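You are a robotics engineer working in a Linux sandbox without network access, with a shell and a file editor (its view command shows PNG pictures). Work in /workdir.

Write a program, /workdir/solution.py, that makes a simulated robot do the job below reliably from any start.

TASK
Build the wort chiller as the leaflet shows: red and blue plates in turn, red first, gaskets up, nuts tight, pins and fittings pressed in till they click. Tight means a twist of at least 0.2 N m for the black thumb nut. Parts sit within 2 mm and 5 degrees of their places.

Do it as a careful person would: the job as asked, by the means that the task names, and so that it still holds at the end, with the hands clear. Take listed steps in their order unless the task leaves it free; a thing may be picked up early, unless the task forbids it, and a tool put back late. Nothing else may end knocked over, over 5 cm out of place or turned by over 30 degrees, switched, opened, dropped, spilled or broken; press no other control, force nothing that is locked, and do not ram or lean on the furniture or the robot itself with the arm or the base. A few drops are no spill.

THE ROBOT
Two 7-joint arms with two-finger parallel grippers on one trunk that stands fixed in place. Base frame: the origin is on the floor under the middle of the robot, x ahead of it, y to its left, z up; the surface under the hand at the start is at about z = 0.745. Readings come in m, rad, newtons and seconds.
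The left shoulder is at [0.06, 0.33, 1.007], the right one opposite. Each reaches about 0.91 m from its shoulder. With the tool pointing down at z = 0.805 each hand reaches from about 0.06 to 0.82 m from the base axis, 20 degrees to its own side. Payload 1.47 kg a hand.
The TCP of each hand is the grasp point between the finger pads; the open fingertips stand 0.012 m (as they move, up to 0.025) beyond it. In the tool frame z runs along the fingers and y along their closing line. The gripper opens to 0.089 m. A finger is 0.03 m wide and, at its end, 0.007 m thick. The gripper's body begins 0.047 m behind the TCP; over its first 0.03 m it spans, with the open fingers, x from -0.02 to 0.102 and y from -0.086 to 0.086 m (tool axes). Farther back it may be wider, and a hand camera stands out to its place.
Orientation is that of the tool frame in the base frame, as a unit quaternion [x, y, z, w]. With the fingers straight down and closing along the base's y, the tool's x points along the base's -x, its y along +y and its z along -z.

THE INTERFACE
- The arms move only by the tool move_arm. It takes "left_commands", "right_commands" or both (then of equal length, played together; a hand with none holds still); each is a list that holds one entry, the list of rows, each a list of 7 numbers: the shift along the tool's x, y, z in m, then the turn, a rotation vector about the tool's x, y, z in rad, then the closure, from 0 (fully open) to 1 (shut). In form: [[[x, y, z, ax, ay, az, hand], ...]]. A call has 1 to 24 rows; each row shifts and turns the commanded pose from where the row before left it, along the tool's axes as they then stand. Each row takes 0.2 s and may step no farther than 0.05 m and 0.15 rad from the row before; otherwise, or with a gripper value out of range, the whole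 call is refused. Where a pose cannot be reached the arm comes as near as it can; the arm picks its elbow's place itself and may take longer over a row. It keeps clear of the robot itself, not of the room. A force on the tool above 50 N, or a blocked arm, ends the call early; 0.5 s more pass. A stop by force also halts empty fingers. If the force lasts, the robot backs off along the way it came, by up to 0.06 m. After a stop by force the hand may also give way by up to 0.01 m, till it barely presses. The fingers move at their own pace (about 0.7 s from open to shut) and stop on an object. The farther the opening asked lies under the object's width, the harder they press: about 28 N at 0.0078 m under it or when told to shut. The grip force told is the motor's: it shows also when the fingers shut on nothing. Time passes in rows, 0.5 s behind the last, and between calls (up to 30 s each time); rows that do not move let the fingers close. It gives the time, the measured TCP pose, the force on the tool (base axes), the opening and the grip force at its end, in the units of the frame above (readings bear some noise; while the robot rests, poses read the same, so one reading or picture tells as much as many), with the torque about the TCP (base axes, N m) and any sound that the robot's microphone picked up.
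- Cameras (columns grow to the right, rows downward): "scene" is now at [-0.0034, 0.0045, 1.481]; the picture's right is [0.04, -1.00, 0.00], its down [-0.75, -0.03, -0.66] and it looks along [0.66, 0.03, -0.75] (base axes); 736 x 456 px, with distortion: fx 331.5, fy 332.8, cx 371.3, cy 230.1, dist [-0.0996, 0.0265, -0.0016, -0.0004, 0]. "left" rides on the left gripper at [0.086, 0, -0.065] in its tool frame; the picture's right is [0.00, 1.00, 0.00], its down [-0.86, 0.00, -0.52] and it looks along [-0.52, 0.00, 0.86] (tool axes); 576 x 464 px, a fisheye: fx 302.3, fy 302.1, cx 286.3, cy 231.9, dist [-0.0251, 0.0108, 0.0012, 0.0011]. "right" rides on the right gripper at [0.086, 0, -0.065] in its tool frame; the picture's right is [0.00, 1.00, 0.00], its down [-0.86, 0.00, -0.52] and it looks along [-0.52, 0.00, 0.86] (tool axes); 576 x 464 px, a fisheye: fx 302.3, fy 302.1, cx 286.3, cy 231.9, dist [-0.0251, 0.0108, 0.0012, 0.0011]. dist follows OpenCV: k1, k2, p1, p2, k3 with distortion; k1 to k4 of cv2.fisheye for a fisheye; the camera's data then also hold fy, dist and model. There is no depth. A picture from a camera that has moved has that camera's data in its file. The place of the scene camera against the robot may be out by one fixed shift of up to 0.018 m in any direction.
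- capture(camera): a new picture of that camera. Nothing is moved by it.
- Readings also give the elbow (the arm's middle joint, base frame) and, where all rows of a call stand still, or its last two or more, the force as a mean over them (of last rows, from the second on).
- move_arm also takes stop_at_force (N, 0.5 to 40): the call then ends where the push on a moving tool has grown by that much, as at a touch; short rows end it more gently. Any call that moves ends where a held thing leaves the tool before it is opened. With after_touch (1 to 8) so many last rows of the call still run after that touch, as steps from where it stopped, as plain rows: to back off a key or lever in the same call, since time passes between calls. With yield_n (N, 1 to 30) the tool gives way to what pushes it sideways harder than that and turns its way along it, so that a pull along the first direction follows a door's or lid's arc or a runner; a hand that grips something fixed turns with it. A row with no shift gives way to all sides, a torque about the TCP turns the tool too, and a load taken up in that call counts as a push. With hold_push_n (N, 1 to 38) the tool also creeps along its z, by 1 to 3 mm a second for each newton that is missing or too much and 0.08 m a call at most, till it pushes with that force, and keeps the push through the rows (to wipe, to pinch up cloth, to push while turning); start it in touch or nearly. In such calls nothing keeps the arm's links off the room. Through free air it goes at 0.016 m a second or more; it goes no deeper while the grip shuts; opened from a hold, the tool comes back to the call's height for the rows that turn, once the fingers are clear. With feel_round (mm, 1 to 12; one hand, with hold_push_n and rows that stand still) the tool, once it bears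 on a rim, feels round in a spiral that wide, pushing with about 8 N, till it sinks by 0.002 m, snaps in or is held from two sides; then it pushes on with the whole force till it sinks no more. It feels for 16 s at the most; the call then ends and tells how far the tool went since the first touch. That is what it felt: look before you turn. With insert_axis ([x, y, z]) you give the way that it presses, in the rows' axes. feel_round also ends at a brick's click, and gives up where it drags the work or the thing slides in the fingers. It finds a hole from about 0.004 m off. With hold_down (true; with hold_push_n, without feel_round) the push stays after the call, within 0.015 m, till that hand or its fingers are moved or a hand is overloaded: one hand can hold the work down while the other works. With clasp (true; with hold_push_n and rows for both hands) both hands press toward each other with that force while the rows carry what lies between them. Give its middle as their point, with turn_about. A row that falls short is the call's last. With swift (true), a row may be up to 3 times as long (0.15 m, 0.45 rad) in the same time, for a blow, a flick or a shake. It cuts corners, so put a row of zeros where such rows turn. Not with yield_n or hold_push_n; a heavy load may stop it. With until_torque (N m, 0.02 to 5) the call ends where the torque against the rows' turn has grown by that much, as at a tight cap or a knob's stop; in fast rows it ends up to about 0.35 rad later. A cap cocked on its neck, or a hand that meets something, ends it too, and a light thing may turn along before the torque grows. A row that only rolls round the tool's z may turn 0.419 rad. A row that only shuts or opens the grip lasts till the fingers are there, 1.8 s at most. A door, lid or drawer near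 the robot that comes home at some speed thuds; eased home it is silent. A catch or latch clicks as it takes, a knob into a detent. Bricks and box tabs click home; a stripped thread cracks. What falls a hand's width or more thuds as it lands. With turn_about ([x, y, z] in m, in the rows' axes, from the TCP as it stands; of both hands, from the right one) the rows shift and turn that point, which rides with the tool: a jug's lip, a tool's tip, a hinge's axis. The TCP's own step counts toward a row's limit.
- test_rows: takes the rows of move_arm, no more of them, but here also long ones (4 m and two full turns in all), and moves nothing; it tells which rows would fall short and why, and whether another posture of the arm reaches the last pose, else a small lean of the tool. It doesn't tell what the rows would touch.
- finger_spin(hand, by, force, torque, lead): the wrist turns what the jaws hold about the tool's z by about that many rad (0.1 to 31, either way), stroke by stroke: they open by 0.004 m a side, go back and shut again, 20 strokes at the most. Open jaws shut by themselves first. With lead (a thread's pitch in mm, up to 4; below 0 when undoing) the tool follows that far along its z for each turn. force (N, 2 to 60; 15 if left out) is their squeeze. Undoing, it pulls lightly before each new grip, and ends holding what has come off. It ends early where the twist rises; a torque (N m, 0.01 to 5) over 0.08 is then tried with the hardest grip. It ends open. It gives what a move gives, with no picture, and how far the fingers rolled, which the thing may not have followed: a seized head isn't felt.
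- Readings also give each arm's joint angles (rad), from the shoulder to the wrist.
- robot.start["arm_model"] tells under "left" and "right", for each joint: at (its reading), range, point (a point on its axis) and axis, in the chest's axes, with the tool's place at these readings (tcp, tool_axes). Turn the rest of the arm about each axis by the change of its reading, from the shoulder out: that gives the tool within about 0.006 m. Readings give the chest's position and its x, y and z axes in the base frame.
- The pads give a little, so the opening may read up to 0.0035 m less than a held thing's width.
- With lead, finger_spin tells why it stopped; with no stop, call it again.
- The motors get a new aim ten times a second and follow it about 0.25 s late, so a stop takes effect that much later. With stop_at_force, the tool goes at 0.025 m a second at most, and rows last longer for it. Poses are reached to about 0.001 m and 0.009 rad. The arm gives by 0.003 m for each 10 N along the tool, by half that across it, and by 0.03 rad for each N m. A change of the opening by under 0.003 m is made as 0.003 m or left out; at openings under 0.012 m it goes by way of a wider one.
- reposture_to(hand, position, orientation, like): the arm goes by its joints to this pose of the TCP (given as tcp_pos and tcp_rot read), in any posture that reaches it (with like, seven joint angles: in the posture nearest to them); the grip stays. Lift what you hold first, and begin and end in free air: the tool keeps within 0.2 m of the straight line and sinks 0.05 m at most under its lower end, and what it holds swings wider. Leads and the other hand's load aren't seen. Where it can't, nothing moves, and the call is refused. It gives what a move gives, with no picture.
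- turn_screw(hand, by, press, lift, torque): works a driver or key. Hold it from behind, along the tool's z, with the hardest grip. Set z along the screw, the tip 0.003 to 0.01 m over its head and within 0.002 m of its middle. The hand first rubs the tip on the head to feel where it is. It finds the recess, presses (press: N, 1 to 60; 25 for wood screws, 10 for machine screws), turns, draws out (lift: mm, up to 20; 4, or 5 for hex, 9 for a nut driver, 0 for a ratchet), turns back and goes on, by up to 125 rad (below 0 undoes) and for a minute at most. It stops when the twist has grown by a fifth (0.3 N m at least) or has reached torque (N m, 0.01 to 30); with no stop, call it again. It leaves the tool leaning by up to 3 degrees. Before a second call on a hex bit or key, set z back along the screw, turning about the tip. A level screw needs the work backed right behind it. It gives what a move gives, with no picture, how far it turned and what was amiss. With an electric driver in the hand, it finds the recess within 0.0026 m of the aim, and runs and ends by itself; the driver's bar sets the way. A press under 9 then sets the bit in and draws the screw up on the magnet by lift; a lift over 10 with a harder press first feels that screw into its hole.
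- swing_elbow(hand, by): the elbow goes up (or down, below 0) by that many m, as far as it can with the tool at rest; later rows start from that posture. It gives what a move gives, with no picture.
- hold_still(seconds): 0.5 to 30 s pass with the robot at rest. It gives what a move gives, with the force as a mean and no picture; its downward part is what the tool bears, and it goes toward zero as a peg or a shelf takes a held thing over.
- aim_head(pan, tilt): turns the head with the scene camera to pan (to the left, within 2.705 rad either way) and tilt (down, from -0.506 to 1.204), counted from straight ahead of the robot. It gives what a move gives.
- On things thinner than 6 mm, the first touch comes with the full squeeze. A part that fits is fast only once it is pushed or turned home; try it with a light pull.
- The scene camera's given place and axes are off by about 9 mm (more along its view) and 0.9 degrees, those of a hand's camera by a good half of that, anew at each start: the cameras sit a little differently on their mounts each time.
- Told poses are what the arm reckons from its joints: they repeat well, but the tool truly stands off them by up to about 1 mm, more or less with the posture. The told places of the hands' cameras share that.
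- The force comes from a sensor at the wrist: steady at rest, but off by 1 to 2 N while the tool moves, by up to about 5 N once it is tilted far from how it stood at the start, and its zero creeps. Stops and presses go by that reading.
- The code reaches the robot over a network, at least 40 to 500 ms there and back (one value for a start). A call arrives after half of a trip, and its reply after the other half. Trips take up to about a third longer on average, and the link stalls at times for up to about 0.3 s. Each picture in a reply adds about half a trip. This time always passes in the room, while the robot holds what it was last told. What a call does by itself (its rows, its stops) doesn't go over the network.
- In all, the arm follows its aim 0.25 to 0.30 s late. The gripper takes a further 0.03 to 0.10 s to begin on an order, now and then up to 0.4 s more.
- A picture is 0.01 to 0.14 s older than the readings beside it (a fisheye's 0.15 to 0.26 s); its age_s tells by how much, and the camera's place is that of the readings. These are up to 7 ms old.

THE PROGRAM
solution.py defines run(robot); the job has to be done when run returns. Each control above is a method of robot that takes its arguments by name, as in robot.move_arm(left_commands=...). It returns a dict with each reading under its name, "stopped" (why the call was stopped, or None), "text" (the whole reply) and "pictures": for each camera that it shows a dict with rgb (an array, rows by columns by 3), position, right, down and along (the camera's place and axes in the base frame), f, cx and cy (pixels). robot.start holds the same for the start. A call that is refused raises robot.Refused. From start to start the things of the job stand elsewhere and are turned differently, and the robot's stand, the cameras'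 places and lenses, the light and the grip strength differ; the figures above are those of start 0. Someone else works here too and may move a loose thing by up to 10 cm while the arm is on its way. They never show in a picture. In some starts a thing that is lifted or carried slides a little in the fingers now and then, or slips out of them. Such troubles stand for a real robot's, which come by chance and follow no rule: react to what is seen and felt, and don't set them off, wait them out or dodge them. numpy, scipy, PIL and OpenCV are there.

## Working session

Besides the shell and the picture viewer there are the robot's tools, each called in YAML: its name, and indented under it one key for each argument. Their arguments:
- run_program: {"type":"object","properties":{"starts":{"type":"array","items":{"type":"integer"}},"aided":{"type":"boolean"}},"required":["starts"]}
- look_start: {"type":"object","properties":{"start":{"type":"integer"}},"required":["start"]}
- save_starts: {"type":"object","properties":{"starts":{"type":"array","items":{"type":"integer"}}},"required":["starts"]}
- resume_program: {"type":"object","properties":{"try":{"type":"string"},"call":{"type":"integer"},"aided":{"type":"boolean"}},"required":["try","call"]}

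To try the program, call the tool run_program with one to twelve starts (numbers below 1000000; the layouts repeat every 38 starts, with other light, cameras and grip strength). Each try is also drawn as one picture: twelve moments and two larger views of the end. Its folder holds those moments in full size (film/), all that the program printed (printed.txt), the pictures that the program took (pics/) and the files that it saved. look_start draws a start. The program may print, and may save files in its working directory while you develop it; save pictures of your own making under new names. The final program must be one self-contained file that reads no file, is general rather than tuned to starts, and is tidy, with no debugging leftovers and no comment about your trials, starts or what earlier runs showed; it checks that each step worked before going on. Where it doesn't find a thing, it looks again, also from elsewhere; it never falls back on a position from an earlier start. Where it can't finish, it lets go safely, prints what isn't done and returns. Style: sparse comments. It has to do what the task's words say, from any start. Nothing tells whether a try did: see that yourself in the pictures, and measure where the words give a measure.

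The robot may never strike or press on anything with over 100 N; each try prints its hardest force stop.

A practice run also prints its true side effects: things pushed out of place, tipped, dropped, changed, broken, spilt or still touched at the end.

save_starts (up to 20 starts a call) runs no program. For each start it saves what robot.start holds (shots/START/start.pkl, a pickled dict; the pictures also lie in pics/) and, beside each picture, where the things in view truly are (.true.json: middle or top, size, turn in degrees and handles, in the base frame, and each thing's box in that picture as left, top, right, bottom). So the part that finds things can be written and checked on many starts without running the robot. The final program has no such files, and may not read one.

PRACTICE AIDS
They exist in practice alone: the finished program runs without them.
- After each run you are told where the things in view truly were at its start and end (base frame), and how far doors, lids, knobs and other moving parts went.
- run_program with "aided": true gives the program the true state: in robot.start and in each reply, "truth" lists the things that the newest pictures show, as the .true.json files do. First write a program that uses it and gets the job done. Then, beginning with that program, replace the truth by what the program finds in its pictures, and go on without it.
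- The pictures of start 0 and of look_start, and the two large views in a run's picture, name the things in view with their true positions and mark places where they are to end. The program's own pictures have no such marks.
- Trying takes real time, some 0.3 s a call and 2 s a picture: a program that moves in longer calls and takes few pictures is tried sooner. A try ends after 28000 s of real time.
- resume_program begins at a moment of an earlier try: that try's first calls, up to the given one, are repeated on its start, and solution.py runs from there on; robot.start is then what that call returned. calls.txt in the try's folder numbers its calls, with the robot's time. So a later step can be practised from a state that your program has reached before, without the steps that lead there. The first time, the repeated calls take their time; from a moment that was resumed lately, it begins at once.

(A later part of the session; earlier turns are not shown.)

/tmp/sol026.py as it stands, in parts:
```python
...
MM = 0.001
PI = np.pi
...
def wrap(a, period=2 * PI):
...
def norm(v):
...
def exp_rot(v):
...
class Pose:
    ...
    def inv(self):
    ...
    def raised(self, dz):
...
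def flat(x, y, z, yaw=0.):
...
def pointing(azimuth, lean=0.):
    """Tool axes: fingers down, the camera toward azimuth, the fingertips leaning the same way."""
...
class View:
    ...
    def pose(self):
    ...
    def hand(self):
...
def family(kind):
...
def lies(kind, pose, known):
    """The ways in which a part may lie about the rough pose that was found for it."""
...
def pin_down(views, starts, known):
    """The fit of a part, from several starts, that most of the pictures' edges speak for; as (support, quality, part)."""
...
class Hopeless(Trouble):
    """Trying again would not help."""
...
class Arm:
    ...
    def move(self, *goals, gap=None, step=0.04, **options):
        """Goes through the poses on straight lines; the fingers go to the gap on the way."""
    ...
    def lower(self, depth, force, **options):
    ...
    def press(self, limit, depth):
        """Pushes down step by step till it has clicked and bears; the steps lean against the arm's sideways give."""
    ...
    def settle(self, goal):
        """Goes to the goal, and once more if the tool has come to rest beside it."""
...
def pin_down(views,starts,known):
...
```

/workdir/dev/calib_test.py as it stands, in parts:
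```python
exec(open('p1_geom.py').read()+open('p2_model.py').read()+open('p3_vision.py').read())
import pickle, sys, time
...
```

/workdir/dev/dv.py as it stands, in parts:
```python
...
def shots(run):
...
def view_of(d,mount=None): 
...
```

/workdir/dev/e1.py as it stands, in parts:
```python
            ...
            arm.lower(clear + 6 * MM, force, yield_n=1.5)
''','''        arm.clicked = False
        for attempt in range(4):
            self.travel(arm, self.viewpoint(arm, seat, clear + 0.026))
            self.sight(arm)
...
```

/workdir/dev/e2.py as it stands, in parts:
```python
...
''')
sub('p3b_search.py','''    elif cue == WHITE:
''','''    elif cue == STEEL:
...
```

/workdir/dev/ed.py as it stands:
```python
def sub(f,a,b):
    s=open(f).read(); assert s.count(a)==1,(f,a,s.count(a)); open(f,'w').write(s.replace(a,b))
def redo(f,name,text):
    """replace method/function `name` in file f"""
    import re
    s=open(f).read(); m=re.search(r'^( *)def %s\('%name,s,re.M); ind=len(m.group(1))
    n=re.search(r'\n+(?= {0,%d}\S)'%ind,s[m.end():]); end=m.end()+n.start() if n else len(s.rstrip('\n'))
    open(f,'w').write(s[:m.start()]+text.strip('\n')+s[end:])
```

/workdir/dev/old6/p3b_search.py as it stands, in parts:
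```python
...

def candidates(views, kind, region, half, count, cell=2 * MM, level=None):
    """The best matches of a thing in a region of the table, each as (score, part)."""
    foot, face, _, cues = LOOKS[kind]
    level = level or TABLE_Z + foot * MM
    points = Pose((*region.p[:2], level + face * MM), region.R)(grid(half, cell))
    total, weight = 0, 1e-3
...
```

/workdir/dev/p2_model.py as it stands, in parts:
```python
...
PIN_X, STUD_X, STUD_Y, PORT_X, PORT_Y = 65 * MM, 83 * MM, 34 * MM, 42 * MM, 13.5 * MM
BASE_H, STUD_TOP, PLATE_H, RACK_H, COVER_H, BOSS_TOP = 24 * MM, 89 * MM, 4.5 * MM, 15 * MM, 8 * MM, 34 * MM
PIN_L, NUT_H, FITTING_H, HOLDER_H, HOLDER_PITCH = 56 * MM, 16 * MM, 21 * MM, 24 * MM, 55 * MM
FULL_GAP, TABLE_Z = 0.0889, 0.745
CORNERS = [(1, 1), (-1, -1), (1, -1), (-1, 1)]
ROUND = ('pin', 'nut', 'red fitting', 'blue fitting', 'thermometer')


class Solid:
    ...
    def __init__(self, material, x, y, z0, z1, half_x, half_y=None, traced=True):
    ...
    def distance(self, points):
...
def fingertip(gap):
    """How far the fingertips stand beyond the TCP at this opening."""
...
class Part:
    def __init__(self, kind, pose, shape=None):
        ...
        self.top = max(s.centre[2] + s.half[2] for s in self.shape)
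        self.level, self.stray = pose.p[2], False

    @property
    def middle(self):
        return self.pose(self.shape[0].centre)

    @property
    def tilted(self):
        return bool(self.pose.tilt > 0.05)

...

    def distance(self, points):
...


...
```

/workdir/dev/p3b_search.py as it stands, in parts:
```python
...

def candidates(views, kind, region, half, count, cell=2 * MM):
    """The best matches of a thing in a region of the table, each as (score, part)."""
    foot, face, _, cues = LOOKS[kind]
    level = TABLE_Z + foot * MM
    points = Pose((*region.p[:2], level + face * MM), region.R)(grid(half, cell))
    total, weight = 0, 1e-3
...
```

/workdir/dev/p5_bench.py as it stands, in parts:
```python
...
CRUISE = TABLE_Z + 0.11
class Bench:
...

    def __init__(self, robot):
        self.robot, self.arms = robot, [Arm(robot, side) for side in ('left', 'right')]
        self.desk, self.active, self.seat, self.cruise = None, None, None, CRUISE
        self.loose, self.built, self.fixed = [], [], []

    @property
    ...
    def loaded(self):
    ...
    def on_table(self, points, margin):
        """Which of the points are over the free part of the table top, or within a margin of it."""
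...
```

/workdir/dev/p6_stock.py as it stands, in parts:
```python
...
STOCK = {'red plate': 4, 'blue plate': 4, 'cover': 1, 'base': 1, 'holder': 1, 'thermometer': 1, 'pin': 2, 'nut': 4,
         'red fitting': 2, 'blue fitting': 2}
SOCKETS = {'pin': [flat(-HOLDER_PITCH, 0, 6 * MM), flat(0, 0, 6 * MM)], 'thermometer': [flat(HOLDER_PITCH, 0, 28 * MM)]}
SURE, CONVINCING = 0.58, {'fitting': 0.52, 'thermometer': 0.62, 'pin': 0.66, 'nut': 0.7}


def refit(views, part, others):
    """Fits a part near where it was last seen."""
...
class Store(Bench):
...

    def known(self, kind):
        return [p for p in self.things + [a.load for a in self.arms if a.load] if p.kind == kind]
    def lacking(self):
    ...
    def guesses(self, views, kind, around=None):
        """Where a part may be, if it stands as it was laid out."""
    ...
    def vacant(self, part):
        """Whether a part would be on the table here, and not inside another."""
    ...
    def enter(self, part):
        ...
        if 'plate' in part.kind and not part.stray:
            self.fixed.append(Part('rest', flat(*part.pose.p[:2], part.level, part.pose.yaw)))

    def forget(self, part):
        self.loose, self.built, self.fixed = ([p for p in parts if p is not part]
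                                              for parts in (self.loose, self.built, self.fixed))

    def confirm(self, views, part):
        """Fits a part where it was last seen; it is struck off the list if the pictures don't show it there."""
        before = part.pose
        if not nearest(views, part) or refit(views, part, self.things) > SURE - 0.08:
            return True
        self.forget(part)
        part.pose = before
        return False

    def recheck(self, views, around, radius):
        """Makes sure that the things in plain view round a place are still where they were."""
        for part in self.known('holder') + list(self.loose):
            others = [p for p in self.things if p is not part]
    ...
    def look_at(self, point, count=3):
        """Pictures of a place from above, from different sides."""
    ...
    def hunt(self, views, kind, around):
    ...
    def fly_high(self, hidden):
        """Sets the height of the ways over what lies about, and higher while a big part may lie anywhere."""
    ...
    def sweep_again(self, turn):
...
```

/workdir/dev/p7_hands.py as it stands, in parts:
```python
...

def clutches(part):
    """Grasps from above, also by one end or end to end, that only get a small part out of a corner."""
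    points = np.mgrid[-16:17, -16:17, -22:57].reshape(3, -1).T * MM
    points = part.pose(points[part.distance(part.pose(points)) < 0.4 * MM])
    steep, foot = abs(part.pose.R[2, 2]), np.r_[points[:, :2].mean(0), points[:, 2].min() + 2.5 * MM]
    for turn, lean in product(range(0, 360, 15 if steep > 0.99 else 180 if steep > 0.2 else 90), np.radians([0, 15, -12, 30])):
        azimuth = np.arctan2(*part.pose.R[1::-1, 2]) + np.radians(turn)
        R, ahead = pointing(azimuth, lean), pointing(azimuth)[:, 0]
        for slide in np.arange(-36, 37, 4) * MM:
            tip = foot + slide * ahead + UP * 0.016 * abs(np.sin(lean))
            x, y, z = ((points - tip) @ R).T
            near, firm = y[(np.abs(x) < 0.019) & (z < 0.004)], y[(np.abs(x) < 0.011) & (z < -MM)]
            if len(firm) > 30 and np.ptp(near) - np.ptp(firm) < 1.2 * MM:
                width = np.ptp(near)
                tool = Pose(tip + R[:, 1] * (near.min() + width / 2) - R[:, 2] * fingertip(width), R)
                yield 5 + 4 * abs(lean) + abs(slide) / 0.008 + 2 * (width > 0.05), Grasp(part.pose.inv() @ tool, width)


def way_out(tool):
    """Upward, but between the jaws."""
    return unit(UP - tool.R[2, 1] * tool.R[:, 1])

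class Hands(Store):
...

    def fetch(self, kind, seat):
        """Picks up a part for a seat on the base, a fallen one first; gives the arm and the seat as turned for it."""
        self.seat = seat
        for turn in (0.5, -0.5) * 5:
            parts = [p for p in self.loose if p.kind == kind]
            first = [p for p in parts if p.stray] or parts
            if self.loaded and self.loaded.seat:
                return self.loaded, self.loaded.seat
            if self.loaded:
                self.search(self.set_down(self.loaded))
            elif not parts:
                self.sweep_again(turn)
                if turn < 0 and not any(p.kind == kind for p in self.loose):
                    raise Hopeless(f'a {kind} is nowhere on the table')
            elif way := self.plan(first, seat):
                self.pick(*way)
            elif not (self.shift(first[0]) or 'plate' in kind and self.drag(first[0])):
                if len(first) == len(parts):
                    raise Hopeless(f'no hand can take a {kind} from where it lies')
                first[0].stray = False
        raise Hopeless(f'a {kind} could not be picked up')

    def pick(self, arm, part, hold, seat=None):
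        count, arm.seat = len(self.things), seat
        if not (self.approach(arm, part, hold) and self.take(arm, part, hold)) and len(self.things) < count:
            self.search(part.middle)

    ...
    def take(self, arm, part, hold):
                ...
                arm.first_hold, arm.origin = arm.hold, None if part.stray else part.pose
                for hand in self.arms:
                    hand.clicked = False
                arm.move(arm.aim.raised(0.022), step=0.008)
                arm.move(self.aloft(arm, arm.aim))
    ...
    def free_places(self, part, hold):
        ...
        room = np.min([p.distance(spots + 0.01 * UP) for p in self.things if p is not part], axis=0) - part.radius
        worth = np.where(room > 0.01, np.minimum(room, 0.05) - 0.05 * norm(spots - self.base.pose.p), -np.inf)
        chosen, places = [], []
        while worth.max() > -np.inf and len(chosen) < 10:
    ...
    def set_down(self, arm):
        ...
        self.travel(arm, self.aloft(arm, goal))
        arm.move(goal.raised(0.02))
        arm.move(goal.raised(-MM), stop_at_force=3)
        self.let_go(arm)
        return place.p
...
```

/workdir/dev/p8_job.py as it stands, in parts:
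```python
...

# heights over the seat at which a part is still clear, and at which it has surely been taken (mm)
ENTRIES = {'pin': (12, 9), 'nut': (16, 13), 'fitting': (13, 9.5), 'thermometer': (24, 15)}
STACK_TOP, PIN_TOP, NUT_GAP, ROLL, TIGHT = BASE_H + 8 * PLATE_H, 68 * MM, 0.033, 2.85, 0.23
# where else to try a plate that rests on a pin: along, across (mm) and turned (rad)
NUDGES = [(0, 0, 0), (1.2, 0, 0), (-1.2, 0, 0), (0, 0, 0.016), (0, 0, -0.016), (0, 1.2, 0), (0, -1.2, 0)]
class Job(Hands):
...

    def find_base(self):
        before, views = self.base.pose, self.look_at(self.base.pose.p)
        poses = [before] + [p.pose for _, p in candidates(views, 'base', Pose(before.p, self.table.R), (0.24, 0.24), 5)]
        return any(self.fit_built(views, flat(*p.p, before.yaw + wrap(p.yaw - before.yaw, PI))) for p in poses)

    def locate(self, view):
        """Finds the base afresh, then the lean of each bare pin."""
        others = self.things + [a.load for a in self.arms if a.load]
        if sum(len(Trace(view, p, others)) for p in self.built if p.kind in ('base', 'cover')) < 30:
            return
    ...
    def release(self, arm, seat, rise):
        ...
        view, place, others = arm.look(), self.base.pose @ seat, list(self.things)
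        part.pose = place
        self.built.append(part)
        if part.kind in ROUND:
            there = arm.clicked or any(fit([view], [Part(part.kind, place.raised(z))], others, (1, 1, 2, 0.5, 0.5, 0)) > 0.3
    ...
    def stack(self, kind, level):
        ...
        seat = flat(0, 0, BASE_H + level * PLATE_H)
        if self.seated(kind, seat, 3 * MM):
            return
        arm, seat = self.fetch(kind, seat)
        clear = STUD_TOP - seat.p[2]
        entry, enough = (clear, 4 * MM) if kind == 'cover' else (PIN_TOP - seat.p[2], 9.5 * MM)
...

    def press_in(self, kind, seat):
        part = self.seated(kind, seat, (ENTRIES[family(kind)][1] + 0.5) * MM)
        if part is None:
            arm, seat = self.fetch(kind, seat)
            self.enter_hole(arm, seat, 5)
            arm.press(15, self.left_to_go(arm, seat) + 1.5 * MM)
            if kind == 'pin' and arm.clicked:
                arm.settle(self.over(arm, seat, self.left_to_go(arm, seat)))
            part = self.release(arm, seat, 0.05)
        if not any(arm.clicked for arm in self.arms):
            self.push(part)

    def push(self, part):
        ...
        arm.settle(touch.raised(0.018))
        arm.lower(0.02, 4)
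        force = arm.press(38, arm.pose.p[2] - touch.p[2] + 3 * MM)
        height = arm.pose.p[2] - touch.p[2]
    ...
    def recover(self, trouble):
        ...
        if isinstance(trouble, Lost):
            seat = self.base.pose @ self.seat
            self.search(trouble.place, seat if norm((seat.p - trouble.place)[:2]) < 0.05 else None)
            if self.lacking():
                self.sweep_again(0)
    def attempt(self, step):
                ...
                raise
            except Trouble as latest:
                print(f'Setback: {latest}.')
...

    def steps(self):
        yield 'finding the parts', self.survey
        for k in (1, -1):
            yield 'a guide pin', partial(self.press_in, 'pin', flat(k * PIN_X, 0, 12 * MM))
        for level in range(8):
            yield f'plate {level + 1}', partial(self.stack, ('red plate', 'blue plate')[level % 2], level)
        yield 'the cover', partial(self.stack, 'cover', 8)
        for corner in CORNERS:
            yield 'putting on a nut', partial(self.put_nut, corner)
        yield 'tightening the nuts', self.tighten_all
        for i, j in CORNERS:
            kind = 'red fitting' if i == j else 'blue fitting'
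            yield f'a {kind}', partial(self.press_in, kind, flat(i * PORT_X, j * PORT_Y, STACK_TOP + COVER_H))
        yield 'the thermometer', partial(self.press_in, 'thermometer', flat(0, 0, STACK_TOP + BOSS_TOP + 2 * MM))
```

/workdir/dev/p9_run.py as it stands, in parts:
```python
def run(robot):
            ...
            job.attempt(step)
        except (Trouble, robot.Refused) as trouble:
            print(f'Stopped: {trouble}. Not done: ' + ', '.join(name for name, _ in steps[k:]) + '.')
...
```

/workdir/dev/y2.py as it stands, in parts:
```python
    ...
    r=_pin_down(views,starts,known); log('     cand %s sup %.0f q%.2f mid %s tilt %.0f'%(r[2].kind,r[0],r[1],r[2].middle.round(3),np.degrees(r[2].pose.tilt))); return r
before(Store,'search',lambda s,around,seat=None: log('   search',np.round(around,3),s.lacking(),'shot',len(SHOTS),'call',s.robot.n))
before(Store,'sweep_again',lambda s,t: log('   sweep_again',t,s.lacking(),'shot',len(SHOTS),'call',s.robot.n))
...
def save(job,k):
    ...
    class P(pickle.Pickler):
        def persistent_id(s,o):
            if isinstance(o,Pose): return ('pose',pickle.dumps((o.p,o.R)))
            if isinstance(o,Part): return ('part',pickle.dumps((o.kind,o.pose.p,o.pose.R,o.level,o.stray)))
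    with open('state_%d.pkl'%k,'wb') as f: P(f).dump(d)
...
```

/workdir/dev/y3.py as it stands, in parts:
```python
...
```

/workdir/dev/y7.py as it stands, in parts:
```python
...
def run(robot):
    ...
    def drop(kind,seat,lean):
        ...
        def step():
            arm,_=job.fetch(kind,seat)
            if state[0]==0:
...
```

```bash
cd /workdir/dev; cat > /tmp/e3.py <<'E'
from ed import *
sub('p3b_search.py','''def candidates(views, kind, region, half, count, cell=2 * MM):''','''def candidates(views, kind, region, half, count, cell=2 * MM, level=None):''')
sub('p3b_search.py','''    level = TABLE_Z + foot * MM
''','''    level = level or TABLE_Z + foot * MM
''')
sub('p2_model.py','''ROUND = ('pin', 'nut', 'red fitting', 'blue fitting', 'thermometer')
''','''STACK_TOP = BASE_H + 8 * PLATE_H
# where the small, round parts go, in the frame of the base
SEATS = {'pin': [flat(k * PIN_X, 0, 12 * MM) for k in (1, -1)],
         'nut': [flat(i * STUD_X, j * STUD_Y, STUD_TOP - NUT_H) for i, j in CORNERS],
         'red fitting': [flat(i * PORT_X, j * PORT_Y, STACK_TOP + COVER_H) for i, j in CORNERS if i == j],
         'blue fitting': [flat(i * PORT_X, j * PORT_Y, STACK_TOP + COVER_H) for i, j in CORNERS if i != j],
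         'thermometer': [flat(0, 0, STACK_TOP + BOSS_TOP + 2 * MM)]}
ROUND = tuple(SEATS)
''')
sub('p2_model.py','''        self.level, self.stray = pose.p[2], False''','''        self.level, self.stray, self.home = pose.p[2], False, False''')
sub('p5_bench.py','''        self.desk, self.active, self.seat, self.cruise = None, None, None, CRUISE''','''        self.desk, self.active, self.cruise = None, None, CRUISE''')
sub('p5_bench.py','''    @property
    def table(self):''','''    @property
    def base(self):
        return self.built[0]

    @property
    def table(self):''')
sub('p7_hands.py','''    @property
    def base(self):
        return self.built[0]

''','')
sub('p6_stock.py','''SURE, CONVINCING = 0.58, {'fitting': 0.52, 'thermometer': 0.62, 'pin': 0.66, 'nut': 0.7}
''','''# heights over the seat at which a small part is still clear, and at which it has surely been taken (mm)
ENTRIES = {'pin': (12, 9), 'nut': (16, 13), 'fitting': (13, 9.5), 'thermometer': (24, 15)}
SURE = 0.58
# the quality of a fit, or else the support, that shows a fallen part
CONVINCING = {'fitting': (0.52, 99), 'thermometer': (0.62, 52), 'pin': (0.66, 99), 'nut': (0.7, 40)}
''')
sub('p6_stock.py','''    def known(self, kind):''','''    def __init__(self, robot):
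        super().__init__(robot)
        self.wanted, self.seats = None, []

    def known(self, kind):''')
sub('p6_stock.py','''            self.fixed.append(Part('rest', flat(*part.pose.p[:2], part.level, part.pose.yaw)))
''','''            self.fixed.append(Part('rest', flat(*part.pose.p[:2], part.level, part.pose.yaw)))
        for seat in SEATS.get(part.kind, ()) if part.kind == self.wanted else ():
            self.seated(part.kind, seat)

    def seated(self, kind, seat):
        """The part, if there is one, that has got to a seat or near enough over it, be it by a fall."""
        above = (ENTRIES[family(kind)][1] + 0.5 if kind in ROUND else 3) * MM
        for part in [p for p in self.things if p.kind == kind]:
            off = (self.base.pose @ seat).inv() @ part.pose
            square = off.tilt < 0.15 if kind in ROUND else off.tilt < 0.03 and abs(wrap(off.yaw, PI)) < 0.05
            if square and norm(off.p[:2]) < 3.5 * MM and -above < off.p[2] < above:
                if part in self.loose:
                    self.forget(part)
                    self.built.append(part)
                    part.pose = self.base.pose @ seat
                return part
        return None
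''')
sub('p6_stock.py','''refit(views, part, self.things) > SURE - 0.08:''','''refit(views, part, self.things) > (0.4 if 'fitting' in part.kind else 0.5):''')
redo('p6_stock.py','search','''
    def perches(self, around):
        """For each free seat near a place, the ways in which the wanted part may have come down on it."""
        for seat in (self.base.pose @ seat for seat in self.seats):
            taken = any(norm((p.pose.p - seat.p)[:2]) < 5 * MM for p in self.built if p.kind in ROUND)
            if norm((seat.p - around)[:2]) < 0.06 and not taken:
                poses = [seat.raised(z * MM) for z in range(-3, 20, 3)]
                poses += [seat @ flat(0, 0, 0.012, yaw) @ Pose(R=exp_rot([0, tilt, 0])) for tilt in (0.3, 0.45, 0.6)
                          for yaw in np.arange(16) * PI / 8 if 'fitting' in self.wanted]
                yield [Part(self.wanted, pose) for pose in poses]

    def search(self, around):
        """Looks at a place from three sides for the missing parts, however they may lie."""
        self.fly_high(bool(self.built))
        views = self.look_at(around)
        self.recheck(views, around, 0.2)
        for kind in self.lacking() if views else ():
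            starts = [[part] for part in self.guesses(views, kind, around) if self.vacant(part)][:4]
            if kind in ('base', 'holder'):
                fits = [(99, refit(views, part, self.things), part) for part, in starts]
            else:
                starts += [lies(kind, pose, self.things) for _, pose in self.hunt(views, kind, around)]
                starts += self.perches(around) if kind == self.wanted else []
                fits = sorted((pin_down(views, parts, self.things) for parts in starts), key=lambda f: -f[0])
            least, plenty = CONVINCING.get(family(kind), (0.72, np.inf))
            for support, good, part in fits:
                if (good > least and support > 20 or support > plenty) and kind in self.lacking() and self.vacant(part):
                    self.enter(part)
        self.fly_high(False)
''')
redo('p7_hands.py','fetch','''
    def fetch(self, kind, seat):
        """Picks up a part for a seat on the base, a fallen one first; gives the arm, or None if the seat is filled."""
        self.wanted = kind
        self.seats = [s for other in SEATS if family(other) == family(kind) for s in SEATS[other]] or [seat]
        for turn in (0.5, -0.5) * 5:
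            parts = [p for p in self.loose if p.kind == kind]
            first = [p for p in parts if p.stray] or parts
            if self.loaded and self.loaded.seat:
                return self.loaded
            if self.loaded:
                self.search(self.set_down(self.loaded))
            elif self.seated(kind, seat):
                return None
            elif not parts:
                self.sweep_again(turn)
                if turn < 0 and kind in self.lacking() and not any(p.kind == kind for p in self.loose):
                    raise Hopeless(f'a {kind} is nowhere on the table')
            elif way := self.plan(first, seat):
                self.pick(*way)
            elif not (self.shift(first[0]) or 'plate' in kind and self.drag(first[0])):
                if len(first) == len(parts):
                    raise Hopeless(f'no hand can take a {kind} from where it lies')
                first[0].stray = False
        raise Hopeless(f'a {kind} could not be picked up')
''')
redo('p7_hands.py','clutches','''
def clutches(part):
    """Grasps from above, also by one end or end to end, that only get a small part out of a corner."""
    points = np.mgrid[-16:17, -16:17, -22:57].reshape(3, -1).T * MM
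    points = part.pose(points[part.distance(part.pose(points)) < 0.4 * MM])
    steep, low, high = abs(part.pose.R[2, 2]), points[:, 2].min() + 2.5 * MM, points[:, 2].max() - 6 * MM
    turns = np.radians(range(0, 360, 15 if steep > 0.99 else 180 if steep > 0.2 else 90))
    for height, turn, lean in product([low] + [high] * (high > low + 0.012), turns, np.radians([0, 15, -12, 30])):
        azimuth = np.arctan2(*part.pose.R[1::-1, 2]) + turn
        R, ahead = pointing(azimuth, lean), pointing(azimuth)[:, 0]
        middle = points[points[:, 2] > height - 3 * MM].mean(0)
        for slide in np.arange(-36, 37, 4) * MM:
            tip = np.r_[middle[:2], height + 0.016 * abs(np.sin(lean))] + slide * ahead
            x, y, z = ((points - tip) @ R).T
            near, firm = y[(np.abs(x) < 0.019) & (z < 0.004)], y[(np.abs(x) < 0.011) & (z < -MM)]
            if len(firm) > 30 and np.ptp(near) - np.ptp(firm) < 1.2 * MM:
                width = np.ptp(near)
                tool = Pose(tip + R[:, 1] * (near.min() + width / 2) - R[:, 2] * fingertip(width), R)
                drawback = 5 + 4 * abs(lean) + abs(slide) / 0.008 + 2 * (width > 0.05) + 2 * (height > low)
                yield drawback, Grasp(part.pose.inv() @ tool, width)
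''')
sub('p7_hands.py','''        arm.move(goal.raised(0.02))
        arm.move(goal.raised(-MM), stop_at_force=3)
''','''        arm.settle(goal.raised(0.015))
        for _ in range(2):
            if arm.pose.p[2] > goal.p[2] + 2 * MM:
                arm.move(goal.raised(-MM), stop_at_force=4)
''')
sub('p7_hands.py','''        worth = np.where(room > 0.01, np.minimum(room, 0.05) - 0.05 * norm(spots - self.base.pose.p), -np.inf)
''','''        worth = np.minimum(room, 0.05) - 0.05 * norm(spots - self.base.pose.p) + 0.015 * self.on_table(spots, -0.1)
        worth[room < 0.01] = -np.inf
''')
sub('p7_hands.py','''                for hand in self.arms:
                    hand.clicked = False
''','''                arm.clicked = False
''')
f='p8_job.py'
sub(f,'''# heights over the seat at which a part is still clear, and at which it has surely been taken (mm)
ENTRIES = {'pin': (12, 9), 'nut': (16, 13), 'fitting': (13, 9.5), 'thermometer': (24, 15)}
STACK_TOP, PIN_TOP, NUT_GAP, ROLL, TIGHT = BASE_H + 8 * PLATE_H, 68 * MM, 0.033, 2.85, 0.23
''','''PIN_TOP, NUT_GAP, ROLL, TIGHT = 68 * MM, 0.033, 2.85, 0.23
''')
redo(f,'find_base','''
    def find_base(self):
        """Looks for the base, or for what lies on top of it, round the place where it was."""
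        before, views = self.base.pose, self.look_at(self.base.pose.p)
        top = [p for p in self.built if p.kind not in ROUND][-1]
        found = candidates(views, top.kind, Pose(before.p, self.table.R), (0.24, 0.24), 5, level=top.pose.p[2])
        poses = [before] + [part.pose for _, part in found]
        return any(self.fit_built(views, flat(*p.p, before.yaw + wrap(p.yaw - before.yaw, PI))) for p in poses)
''')
redo(f,'seated','#X#'); sub(f,'#X#\n\n','')
sub(f,'''        if self.seated(kind, seat, 3 * MM):
            return
        arm, seat = self.fetch(kind, seat)
        clear =''','''        if not (arm := self.fetch(kind, seat)):
            return
        seat = arm.seat
        clear =''')
sub(f,'''        part.pose = place
        self.built.append(part)
''','''        part.pose, part.home = place, arm.clicked
        self.built.append(part)
''')
redo(f,'press_in','''
    def press_in(self, kind, seat):
        if arm := self.fetch(kind, seat):
            self.enter_hole(arm, arm.seat, 5)
            arm.press(15, self.left_to_go(arm, seat) + 1.5 * MM)
            if kind == 'pin' and arm.clicked:
                arm.settle(self.over(arm, arm.seat, self.left_to_go(arm, seat)))
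            self.release(arm, arm.seat, 0.05)
        part = self.seated(kind, seat)
        if not part.home:
            self.push(part)
''')
sub(f,'''        arm.lower(0.02, 4)
        force =''','''        arm.clicked = False
        arm.lower(0.02, 4)
        force =''')
redo(f,'put_nut','''
    def put_nut(self, seat):
        if arm := self.fetch('nut', seat):
            self.enter_hole(arm, arm.seat, 4)
            self.release(arm, arm.seat, 0.045)
''')
sub(f,'''            seat = self.base.pose @ self.seat
            self.search(trouble.place, seat if norm((seat.p - trouble.place)[:2]) < 0.05 else None)
''','''            self.search(trouble.place)
''')
redo(f,'steps','''
    def steps(self):
        yield 'finding the parts', self.survey
        for seat in SEATS['pin']:
            yield 'a guide pin', partial(self.press_in, 'pin', seat)
        for level in range(8):
            yield f'plate {level + 1}', partial(self.stack, ('red plate', 'blue plate')[level % 2], level)
        yield 'the cover', partial(self.stack, 'cover', 8)
        for seat in SEATS['nut']:
            yield 'putting on a nut', partial(self.put_nut, seat)
        yield 'tightening the nuts', self.tighten_all
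        for kind in ('red fitting', 'blue fitting', 'thermometer'):
            for seat in SEATS[kind]:
                yield f'a {kind}', partial(self.press_in, kind, seat)
''')
sub('y0.py',"lambda s,around,seat=None:","lambda s,around:")
E
PYTHONPATH=. python /tmp/e3.py && grep -n "def seated" -A3 p*.py | head; sed -n '/def beside/,/def stack/p' p8_job.py
```

```text
    def beside(self, arm, seat):
        return norm((arm.load.pose.p - self.base.pose(seat.p))[:2])

    def left_to_go(self, arm, seat):
        return arm.load.pose.p[2] - self.base.pose(seat.p)[2]

    def release(self, arm, seat, rise):
        """Lets go of a part on its seat, and looks whether it has stayed there."""
        part, height = arm.load, self.left_to_go(arm, seat)
        arm.load = None
        arm.grip(arm.width + 9 * MM)
        arm.aim = arm.pose
        arm.move(arm.aim.raised(rise))
        view, place, others = arm.look(), self.base.pose @ seat, list(self.things)
        part.pose, part.home = place, arm.clicked
        self.built.append(part)
        if part.kind in ROUND:
            there = arm.clicked or any(fit([view], [Part(part.kind, place.raised(z))], others, (1, 1, 2, 0.5, 0.5, 0)) > 0.3
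                                       for z in (0, height / 2, height))
        else:
            good = fit([view], [part], others, (2, 2, 2, 0.7, 0.7, 1.5))
            there = good > 0.5 and abs(part.pose.p[2] - place.p[2]) < 2.8 * MM and part.pose.tilt < 0.03
        if not there:
            self.forget(part)
            raise Lost(f'the {part.kind} does not sit in its place', place.p)
        self.locate(view)
        return part

    def stack(self, kind, level):Traceback (most recent call last):
  File "/tmp/e3.py", line 223, in <module>
    sub('y0.py',"lambda s,around,seat=None:","lambda s,around:")
    ~~~^^^^^^^^^^^^^^^^^^^^^^^^^^^^^^^^^^^^^^^^^^^^^^^^^^^^^^^^^
  File "/workdir/dev/ed.py", line 2, in sub
    s=open(f).read(); assert s.count(a)==1,(f,a,s.count(a)); open(f,'w').write(s.replace(a,b))
                             ^^^^^^^^^^^^^
AssertionError: ('y0.py', 'lambda s,around,seat=None:', 0)
```

```bash
cd /workdir/dev; sed -i 's/lambda s,around,seat=None:/lambda s,around:/' y*.py; sed -i 's/arm,_=job.fetch/arm=job.fetch/' y7.py; cat > /tmp/e4.py <<'E'
from ed import *
sub('p7_hands.py',"if turn < 0 and kind in self.lacking() and not any(p.kind == kind for p in self.loose):","if turn < 0 and not (self.seated(kind, seat) or any(p.kind == kind for p in self.loose)):")
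sub('p8_job.py','''        self.locate(view)
        return part
''','''        self.locate(view)
''')
sub('y2.py',"pickle.dumps((o.kind,o.pose.p,o.pose.R,o.level,o.stray))","pickle.dumps((o.kind,o.pose.p,o.pose.R,o.level,o.stray))") if 0 else 0
E
PYTHONPATH=. python /tmp/e4.py; cat > t53.py <<'E'
from t50 import *
def setup(run,k,n,i,kind,lose=True):
    J=state(run,k,n); S=shots(run); V=[view_of(d) for d in S[i:i+3]]; J.look_at=lambda *a: V
    J.wanted=kind; J.seats=[s for o in SEATS if family(o)==family(kind) for s in SEATS[o]]
    return J,V
def drop(J,kind,near):
    J.forget(min((p for p in J.loose if p.kind==kind),key=lambda p:norm(p.pose.p[:2]-near)))
if __name__=='__main__':
  J,V=setup('027_start34',12,34,147,'nut'); t0=time.time(); print('find_base',J.find_base(),J.base.pose.p,np.degrees(J.base.pose.yaw),time.time()-t0)
  for run,k,n,i,kind,src,around in [('027_start34',12,34,73,'nut',(.627,.328),(0.656,0.099,.847)),('027_start27',13,27,99,'nut',(.557,.233),(0.701,-0.061,.87)),('027_start30',20,30,120,'blue fitting',(.607,.493),(.663,-.04,.87)),('027_start27',20,27,188,'blue fitting',(.67,.342),(.672,.033,.87)),('027_start27',18,27,179,'red fitting',(.613,.49),(.707,.104,.87)),('027_start32',21,32,233,'thermometer',(.648,.2),(.638,.151,.88))]:
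    J,V=setup(run,k,n,i,kind); drop(J,kind,src); keep=dict(STOCK)
    for kk in STOCK: STOCK[kk]=len(J.known(kk))+(kk==kind)
    B=list(J.things); t0=time.time(); J.search(np.array(around)); new=[p for p in J.things if p not in B]
    print(run,i,[(p.kind,p.pose.p,round(np.degrees(p.pose.tilt)),'built'*(p in J.built)) for p in new],'%.0fs'%(time.time()-t0),flush=True)
    for p in [p for p in new if p in J.loose]:
        J.pick=lambda arm,part,hold,seat=None: print('    pick',arm.side,'w%.1f'%(hold.width*1e3),(part.pose@hold).R[:,2],(part.pose@hold).p)
        t0=time.time(); w=J.plan([p],SEATS[kind][-1]); print('    plan',bool(w),'shift',w or J.shift(p),'%.0fs'%(time.time()-t0),flush=True)
    STOCK.update(keep)
E
timeout 580 python t53.py
```

```text
find_base True [0.678 0.02  0.744] 85.89171212350305 2.447387933731079
027_start34 73 [('nut', array([0.657, 0.098, 0.818]), 0, 'built')] 14s
027_start27 99 [('nut', array([ 0.701, -0.061,  0.816]), 0, 'built')] 18s
027_start30 120 [('blue fitting', array([ 0.669, -0.036,  0.824]), 39, '')] 22sTraceback (most recent call last):
  File "/workdir/dev/t53.py", line 17, in <module>
    t0=time.time(); w=J.plan([p],SEATS[kind][-1]); print('    plan',bool(w),'shift',w or J.shift(p),'%.0fs'%(time.time()-t0),flush=True)
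                                                                                         ~~~~~~~^^^
  File "/workdir/dev/p7_hands.py", line 243, in shift
    holds += clutches(part) if part.kind in ROUND else []
  File "/workdir/dev/p7_hands.py", line 61, in clutches
    for height, turn, lean in product([low] + [high] * (high > low + 0.012), turns, np.radians([0, 15, -12, 30])):
                                              ~~~~~~~^~~~~~~~~~~~~~~~~~~~~~
TypeError: can't multiply sequence by non-int of type 'numpy.bool'
```

```bash
cd /workdir/dev; cat > /tmp/e5.py <<'E'
from ed import *
sub('p7_hands.py',"product([low] + [high] * (high > low + 0.012), turns,","product((low, high) if high > low + 0.012 else (low,), turns,")
E
PYTHONPATH=. python /tmp/e5.py; sed -i 's/  for run,k,n,i,kind,src,around in \[(.027_start34.*(.027_start30/  for run,k,n,i,kind,src,around in [('"'"'027_start30/' t53.py; timeout 580 python t53.py; grep -n "\] \* \|\* (" p[0-9]*.py | grep "\] \* (" 
```

```text
find_base True [0.678 0.02  0.744] 85.89171212350305 2.244091749191284
027_start30 120 [('blue fitting', array([ 0.669, -0.036,  0.824]), 39, '')] 22s
    pick right w18.0 [-0.001 -0.014 -1.   ] [ 0.664 -0.05   0.858]
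    plan False shift True 12s
027_start27 188 [('blue fitting', array([0.671, 0.035, 0.811]), 0, '')] 19s
    pick left w8.0 [-0.    -0.208 -0.978] [0.671 0.04  0.867]
    plan False shift True 35s
027_start27 179 [('red fitting', array([0.831, 0.185, 0.753]), 90, '')] 11s
    pick left w34.1 [ 0.497  0.058 -0.866] [0.829 0.167 0.777]
    plan False shift True 1s
027_start32 233 [('thermometer', array([0.651, 0.14 , 0.759]), 57, '')] 10s
    plan False shift False 18s
p3_vision.py:48:            xy = q[..., :2] * (t * (1 + t2 * (d[0] + t2 * (d[1] + t2 * (d[2] + t2 * d[3])))) / r)[..., None]
p3_vision.py:54:            xy = np.stack([a * k + 2 * d[2] * a * b + d[3] * (r2 + 2 * a * a),
p3_vision.py:55:                           b * k + d[2] * (r2 + 2 * b * b) + 2 * d[3] * a * b], -1)
p3c_hunt.py:19:        along = np.diag(solid.half)[solid.half.argmax()] * (0.6 if solid.round else 1)
p4_motion.py:38:            R = R @ exp_rot(self.axes[i] * (q[i] - self.at[i]))
p7_hands.py:71:                tool = Pose(tip + R[:, 1] * (near.min() + width / 2) - R[:, 2] * fingertip(width), R)
p7_hands.py:217:        for R in turns + [part.pose.R] * (part.tilted and part.kind in ROUND):
```

```bash
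cd /workdir/dev; cat > /tmp/e6.py <<'E'
from ed import *
sub('p8_job.py',"            except Trouble as latest:","            except (Trouble, self.robot.Refused) as latest:")
sub('p9_run.py',"except (Trouble, robot.Refused) as trouble:","except Exception as trouble:")
E
PYTHONPATH=. python /tmp/e6.py; cat > t54.py <<'E'
from t50 import *
rng=np.random.default_rng(0)
for run,k,n,i in [('026_start391',6,391,37),('027_start27',20,27,188),('027_start30',20,30,120),('027_start32',13,32,101)]:
    S=shots(run); V=[view_of(d) for d in S[i:i+3]]; out=[]
    for d in (0.008,0.015,0.03,0.06,0.1):
        J=state(run,k,n); J.look_at=lambda *a: V; true=J.base.pose; a=rng.uniform(0,6.3)
        J.move_built(flat(*(true.p+d*np.array([np.cos(a),np.sin(a),0])),true.yaw+rng.uniform(-1,1)*d*5))
        ok=J.find_base(); out.append('%s %.1fmm %.1fdeg'%(ok,norm((J.base.pose.p-true.p)[:2])*1e3,np.degrees(wrap(J.base.pose.yaw-true.yaw))))
    print(run,[p.kind for p in J.built][-1],out,flush=True)
E
timeout 500 python t54.py; ./build.sh y0.py y2.py y3.py; timeout 200 python dry.py 7 2>&1 | tail -3
```

```text
026_start391 red plate ['True 0.3mm -0.1deg', 'True 0.3mm -0.1deg', 'True 0.3mm -0.1deg', 'True 0.3mm -0.1deg', 'True 0.3mm -0.1deg']
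027_start27 blue fitting ['True 0.5mm 0.0deg', 'True 0.5mm 0.0deg', 'True 0.4mm 0.0deg', 'True 0.4mm 0.0deg', 'True 0.5mm 0.1deg']
027_start30 blue fitting ['True 0.7mm 0.0deg', 'True 0.7mm 0.0deg', 'True 0.7mm 0.0deg', 'True 0.7mm 0.0deg', 'True 0.7mm 0.0deg']
027_start32 nut ['True 0.4mm -0.0deg', 'True 0.4mm -0.0deg', 'True 0.4mm -0.0deg', 'True 0.4mm -0.0deg', 'True 0.4mm -0.0deg']
2055 /workdir/solution.py
ALL DONE t 0
moves 396 short [] 15s
```

```bash
cd /workdir/dev && ls; cat build.sh; wc -l p*.py; ls ../runs | tail -20
```

```text
S4.pkl
ba.py
build.sh
cal14.pkl
calib_test.py
drops.py
dry.py
dv.py
e1.py
e2.py
ed.py
exp1.py
exp2.py
exp3.py
fake.py
fit38.pkl
found20.pkl
lg.sh
lg2.sh
lib0.py
lib1.py
mont.py
mount0.pkl
old6
old7
old8
p1_geom.py
p2_model.py
p3_vision.py
p3b_search.py
p3c_hunt.py
p4_motion.py
p5_bench.py
p6_stock.py
p7_hands.py
p8_job.py
p9_run.py
sh.py
sv.py
t1.py
t10.py
t11.py
t12.py
t13.py
t14.py
t15.py
t16.py
t17.py
t18.py
t19.py
t2.py
t20.py
t21.py
t22.py
t23.py
t24.py
t25.py
t26.py
t27.py
t28.py
t29.py
t3.py
t30.py
t31.py
t32.py
t33.py
t34.py
t35.py
t36.py
t37.py
t38.py
t39.py
t4.py
t40.py
t41.py
t42.py
t43.py
t44.py
t45.py
t46.py
t47.py
t48.py
t49.py
t5.py
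t50.py
t51.py
t52.py
t53.py
t54.py
t6.py
t7.py
t8.py
t9.py
x0.py
x10.py
x4.py
x5.py
x6.py
x7.py
x8.py
x9.py
y0.py
y1.py
y2.py
y3.py
y4.py
y5.py
y6.py
y7.py
y8.py
y9.py
z_12.py
z_skip.py
#!/bin/bash
# build.sh [extra files]: solution.py = p*_*.py (+ extras)
cd /workdir/dev
python - "$@" <<'PY'
import glob,sys
fs=sorted(glob.glob('p[0-9]*.py'))+sys.argv[1:]
open('/workdir/solution.py','w').write('\n\n\n'.join(open(f).read().strip('\n') for f in fs)+'\n')
PY
python -m py_compile /workdir/solution.py && wc -l /workdir/solution.py
   83 p1_geom.py
  202 p2_model.py
  243 p3_vision.py
   99 p3b_search.py
  119 p3c_hunt.py
  177 p4_motion.py
  132 p5_bench.py
  214 p6_stock.py
  314 p7_hands.py
  314 p8_job.py
   12 p9_run.py
 1909 total
023_start27
023_start30
023_start32
023_start34
024_start37
024_start50
024_start51
024_start87
025_start37
025_start50
025_start51
025_start87
026_start384
026_start391
026_start398
026_start401
027_start27
027_start30
027_start32
027_start34
```

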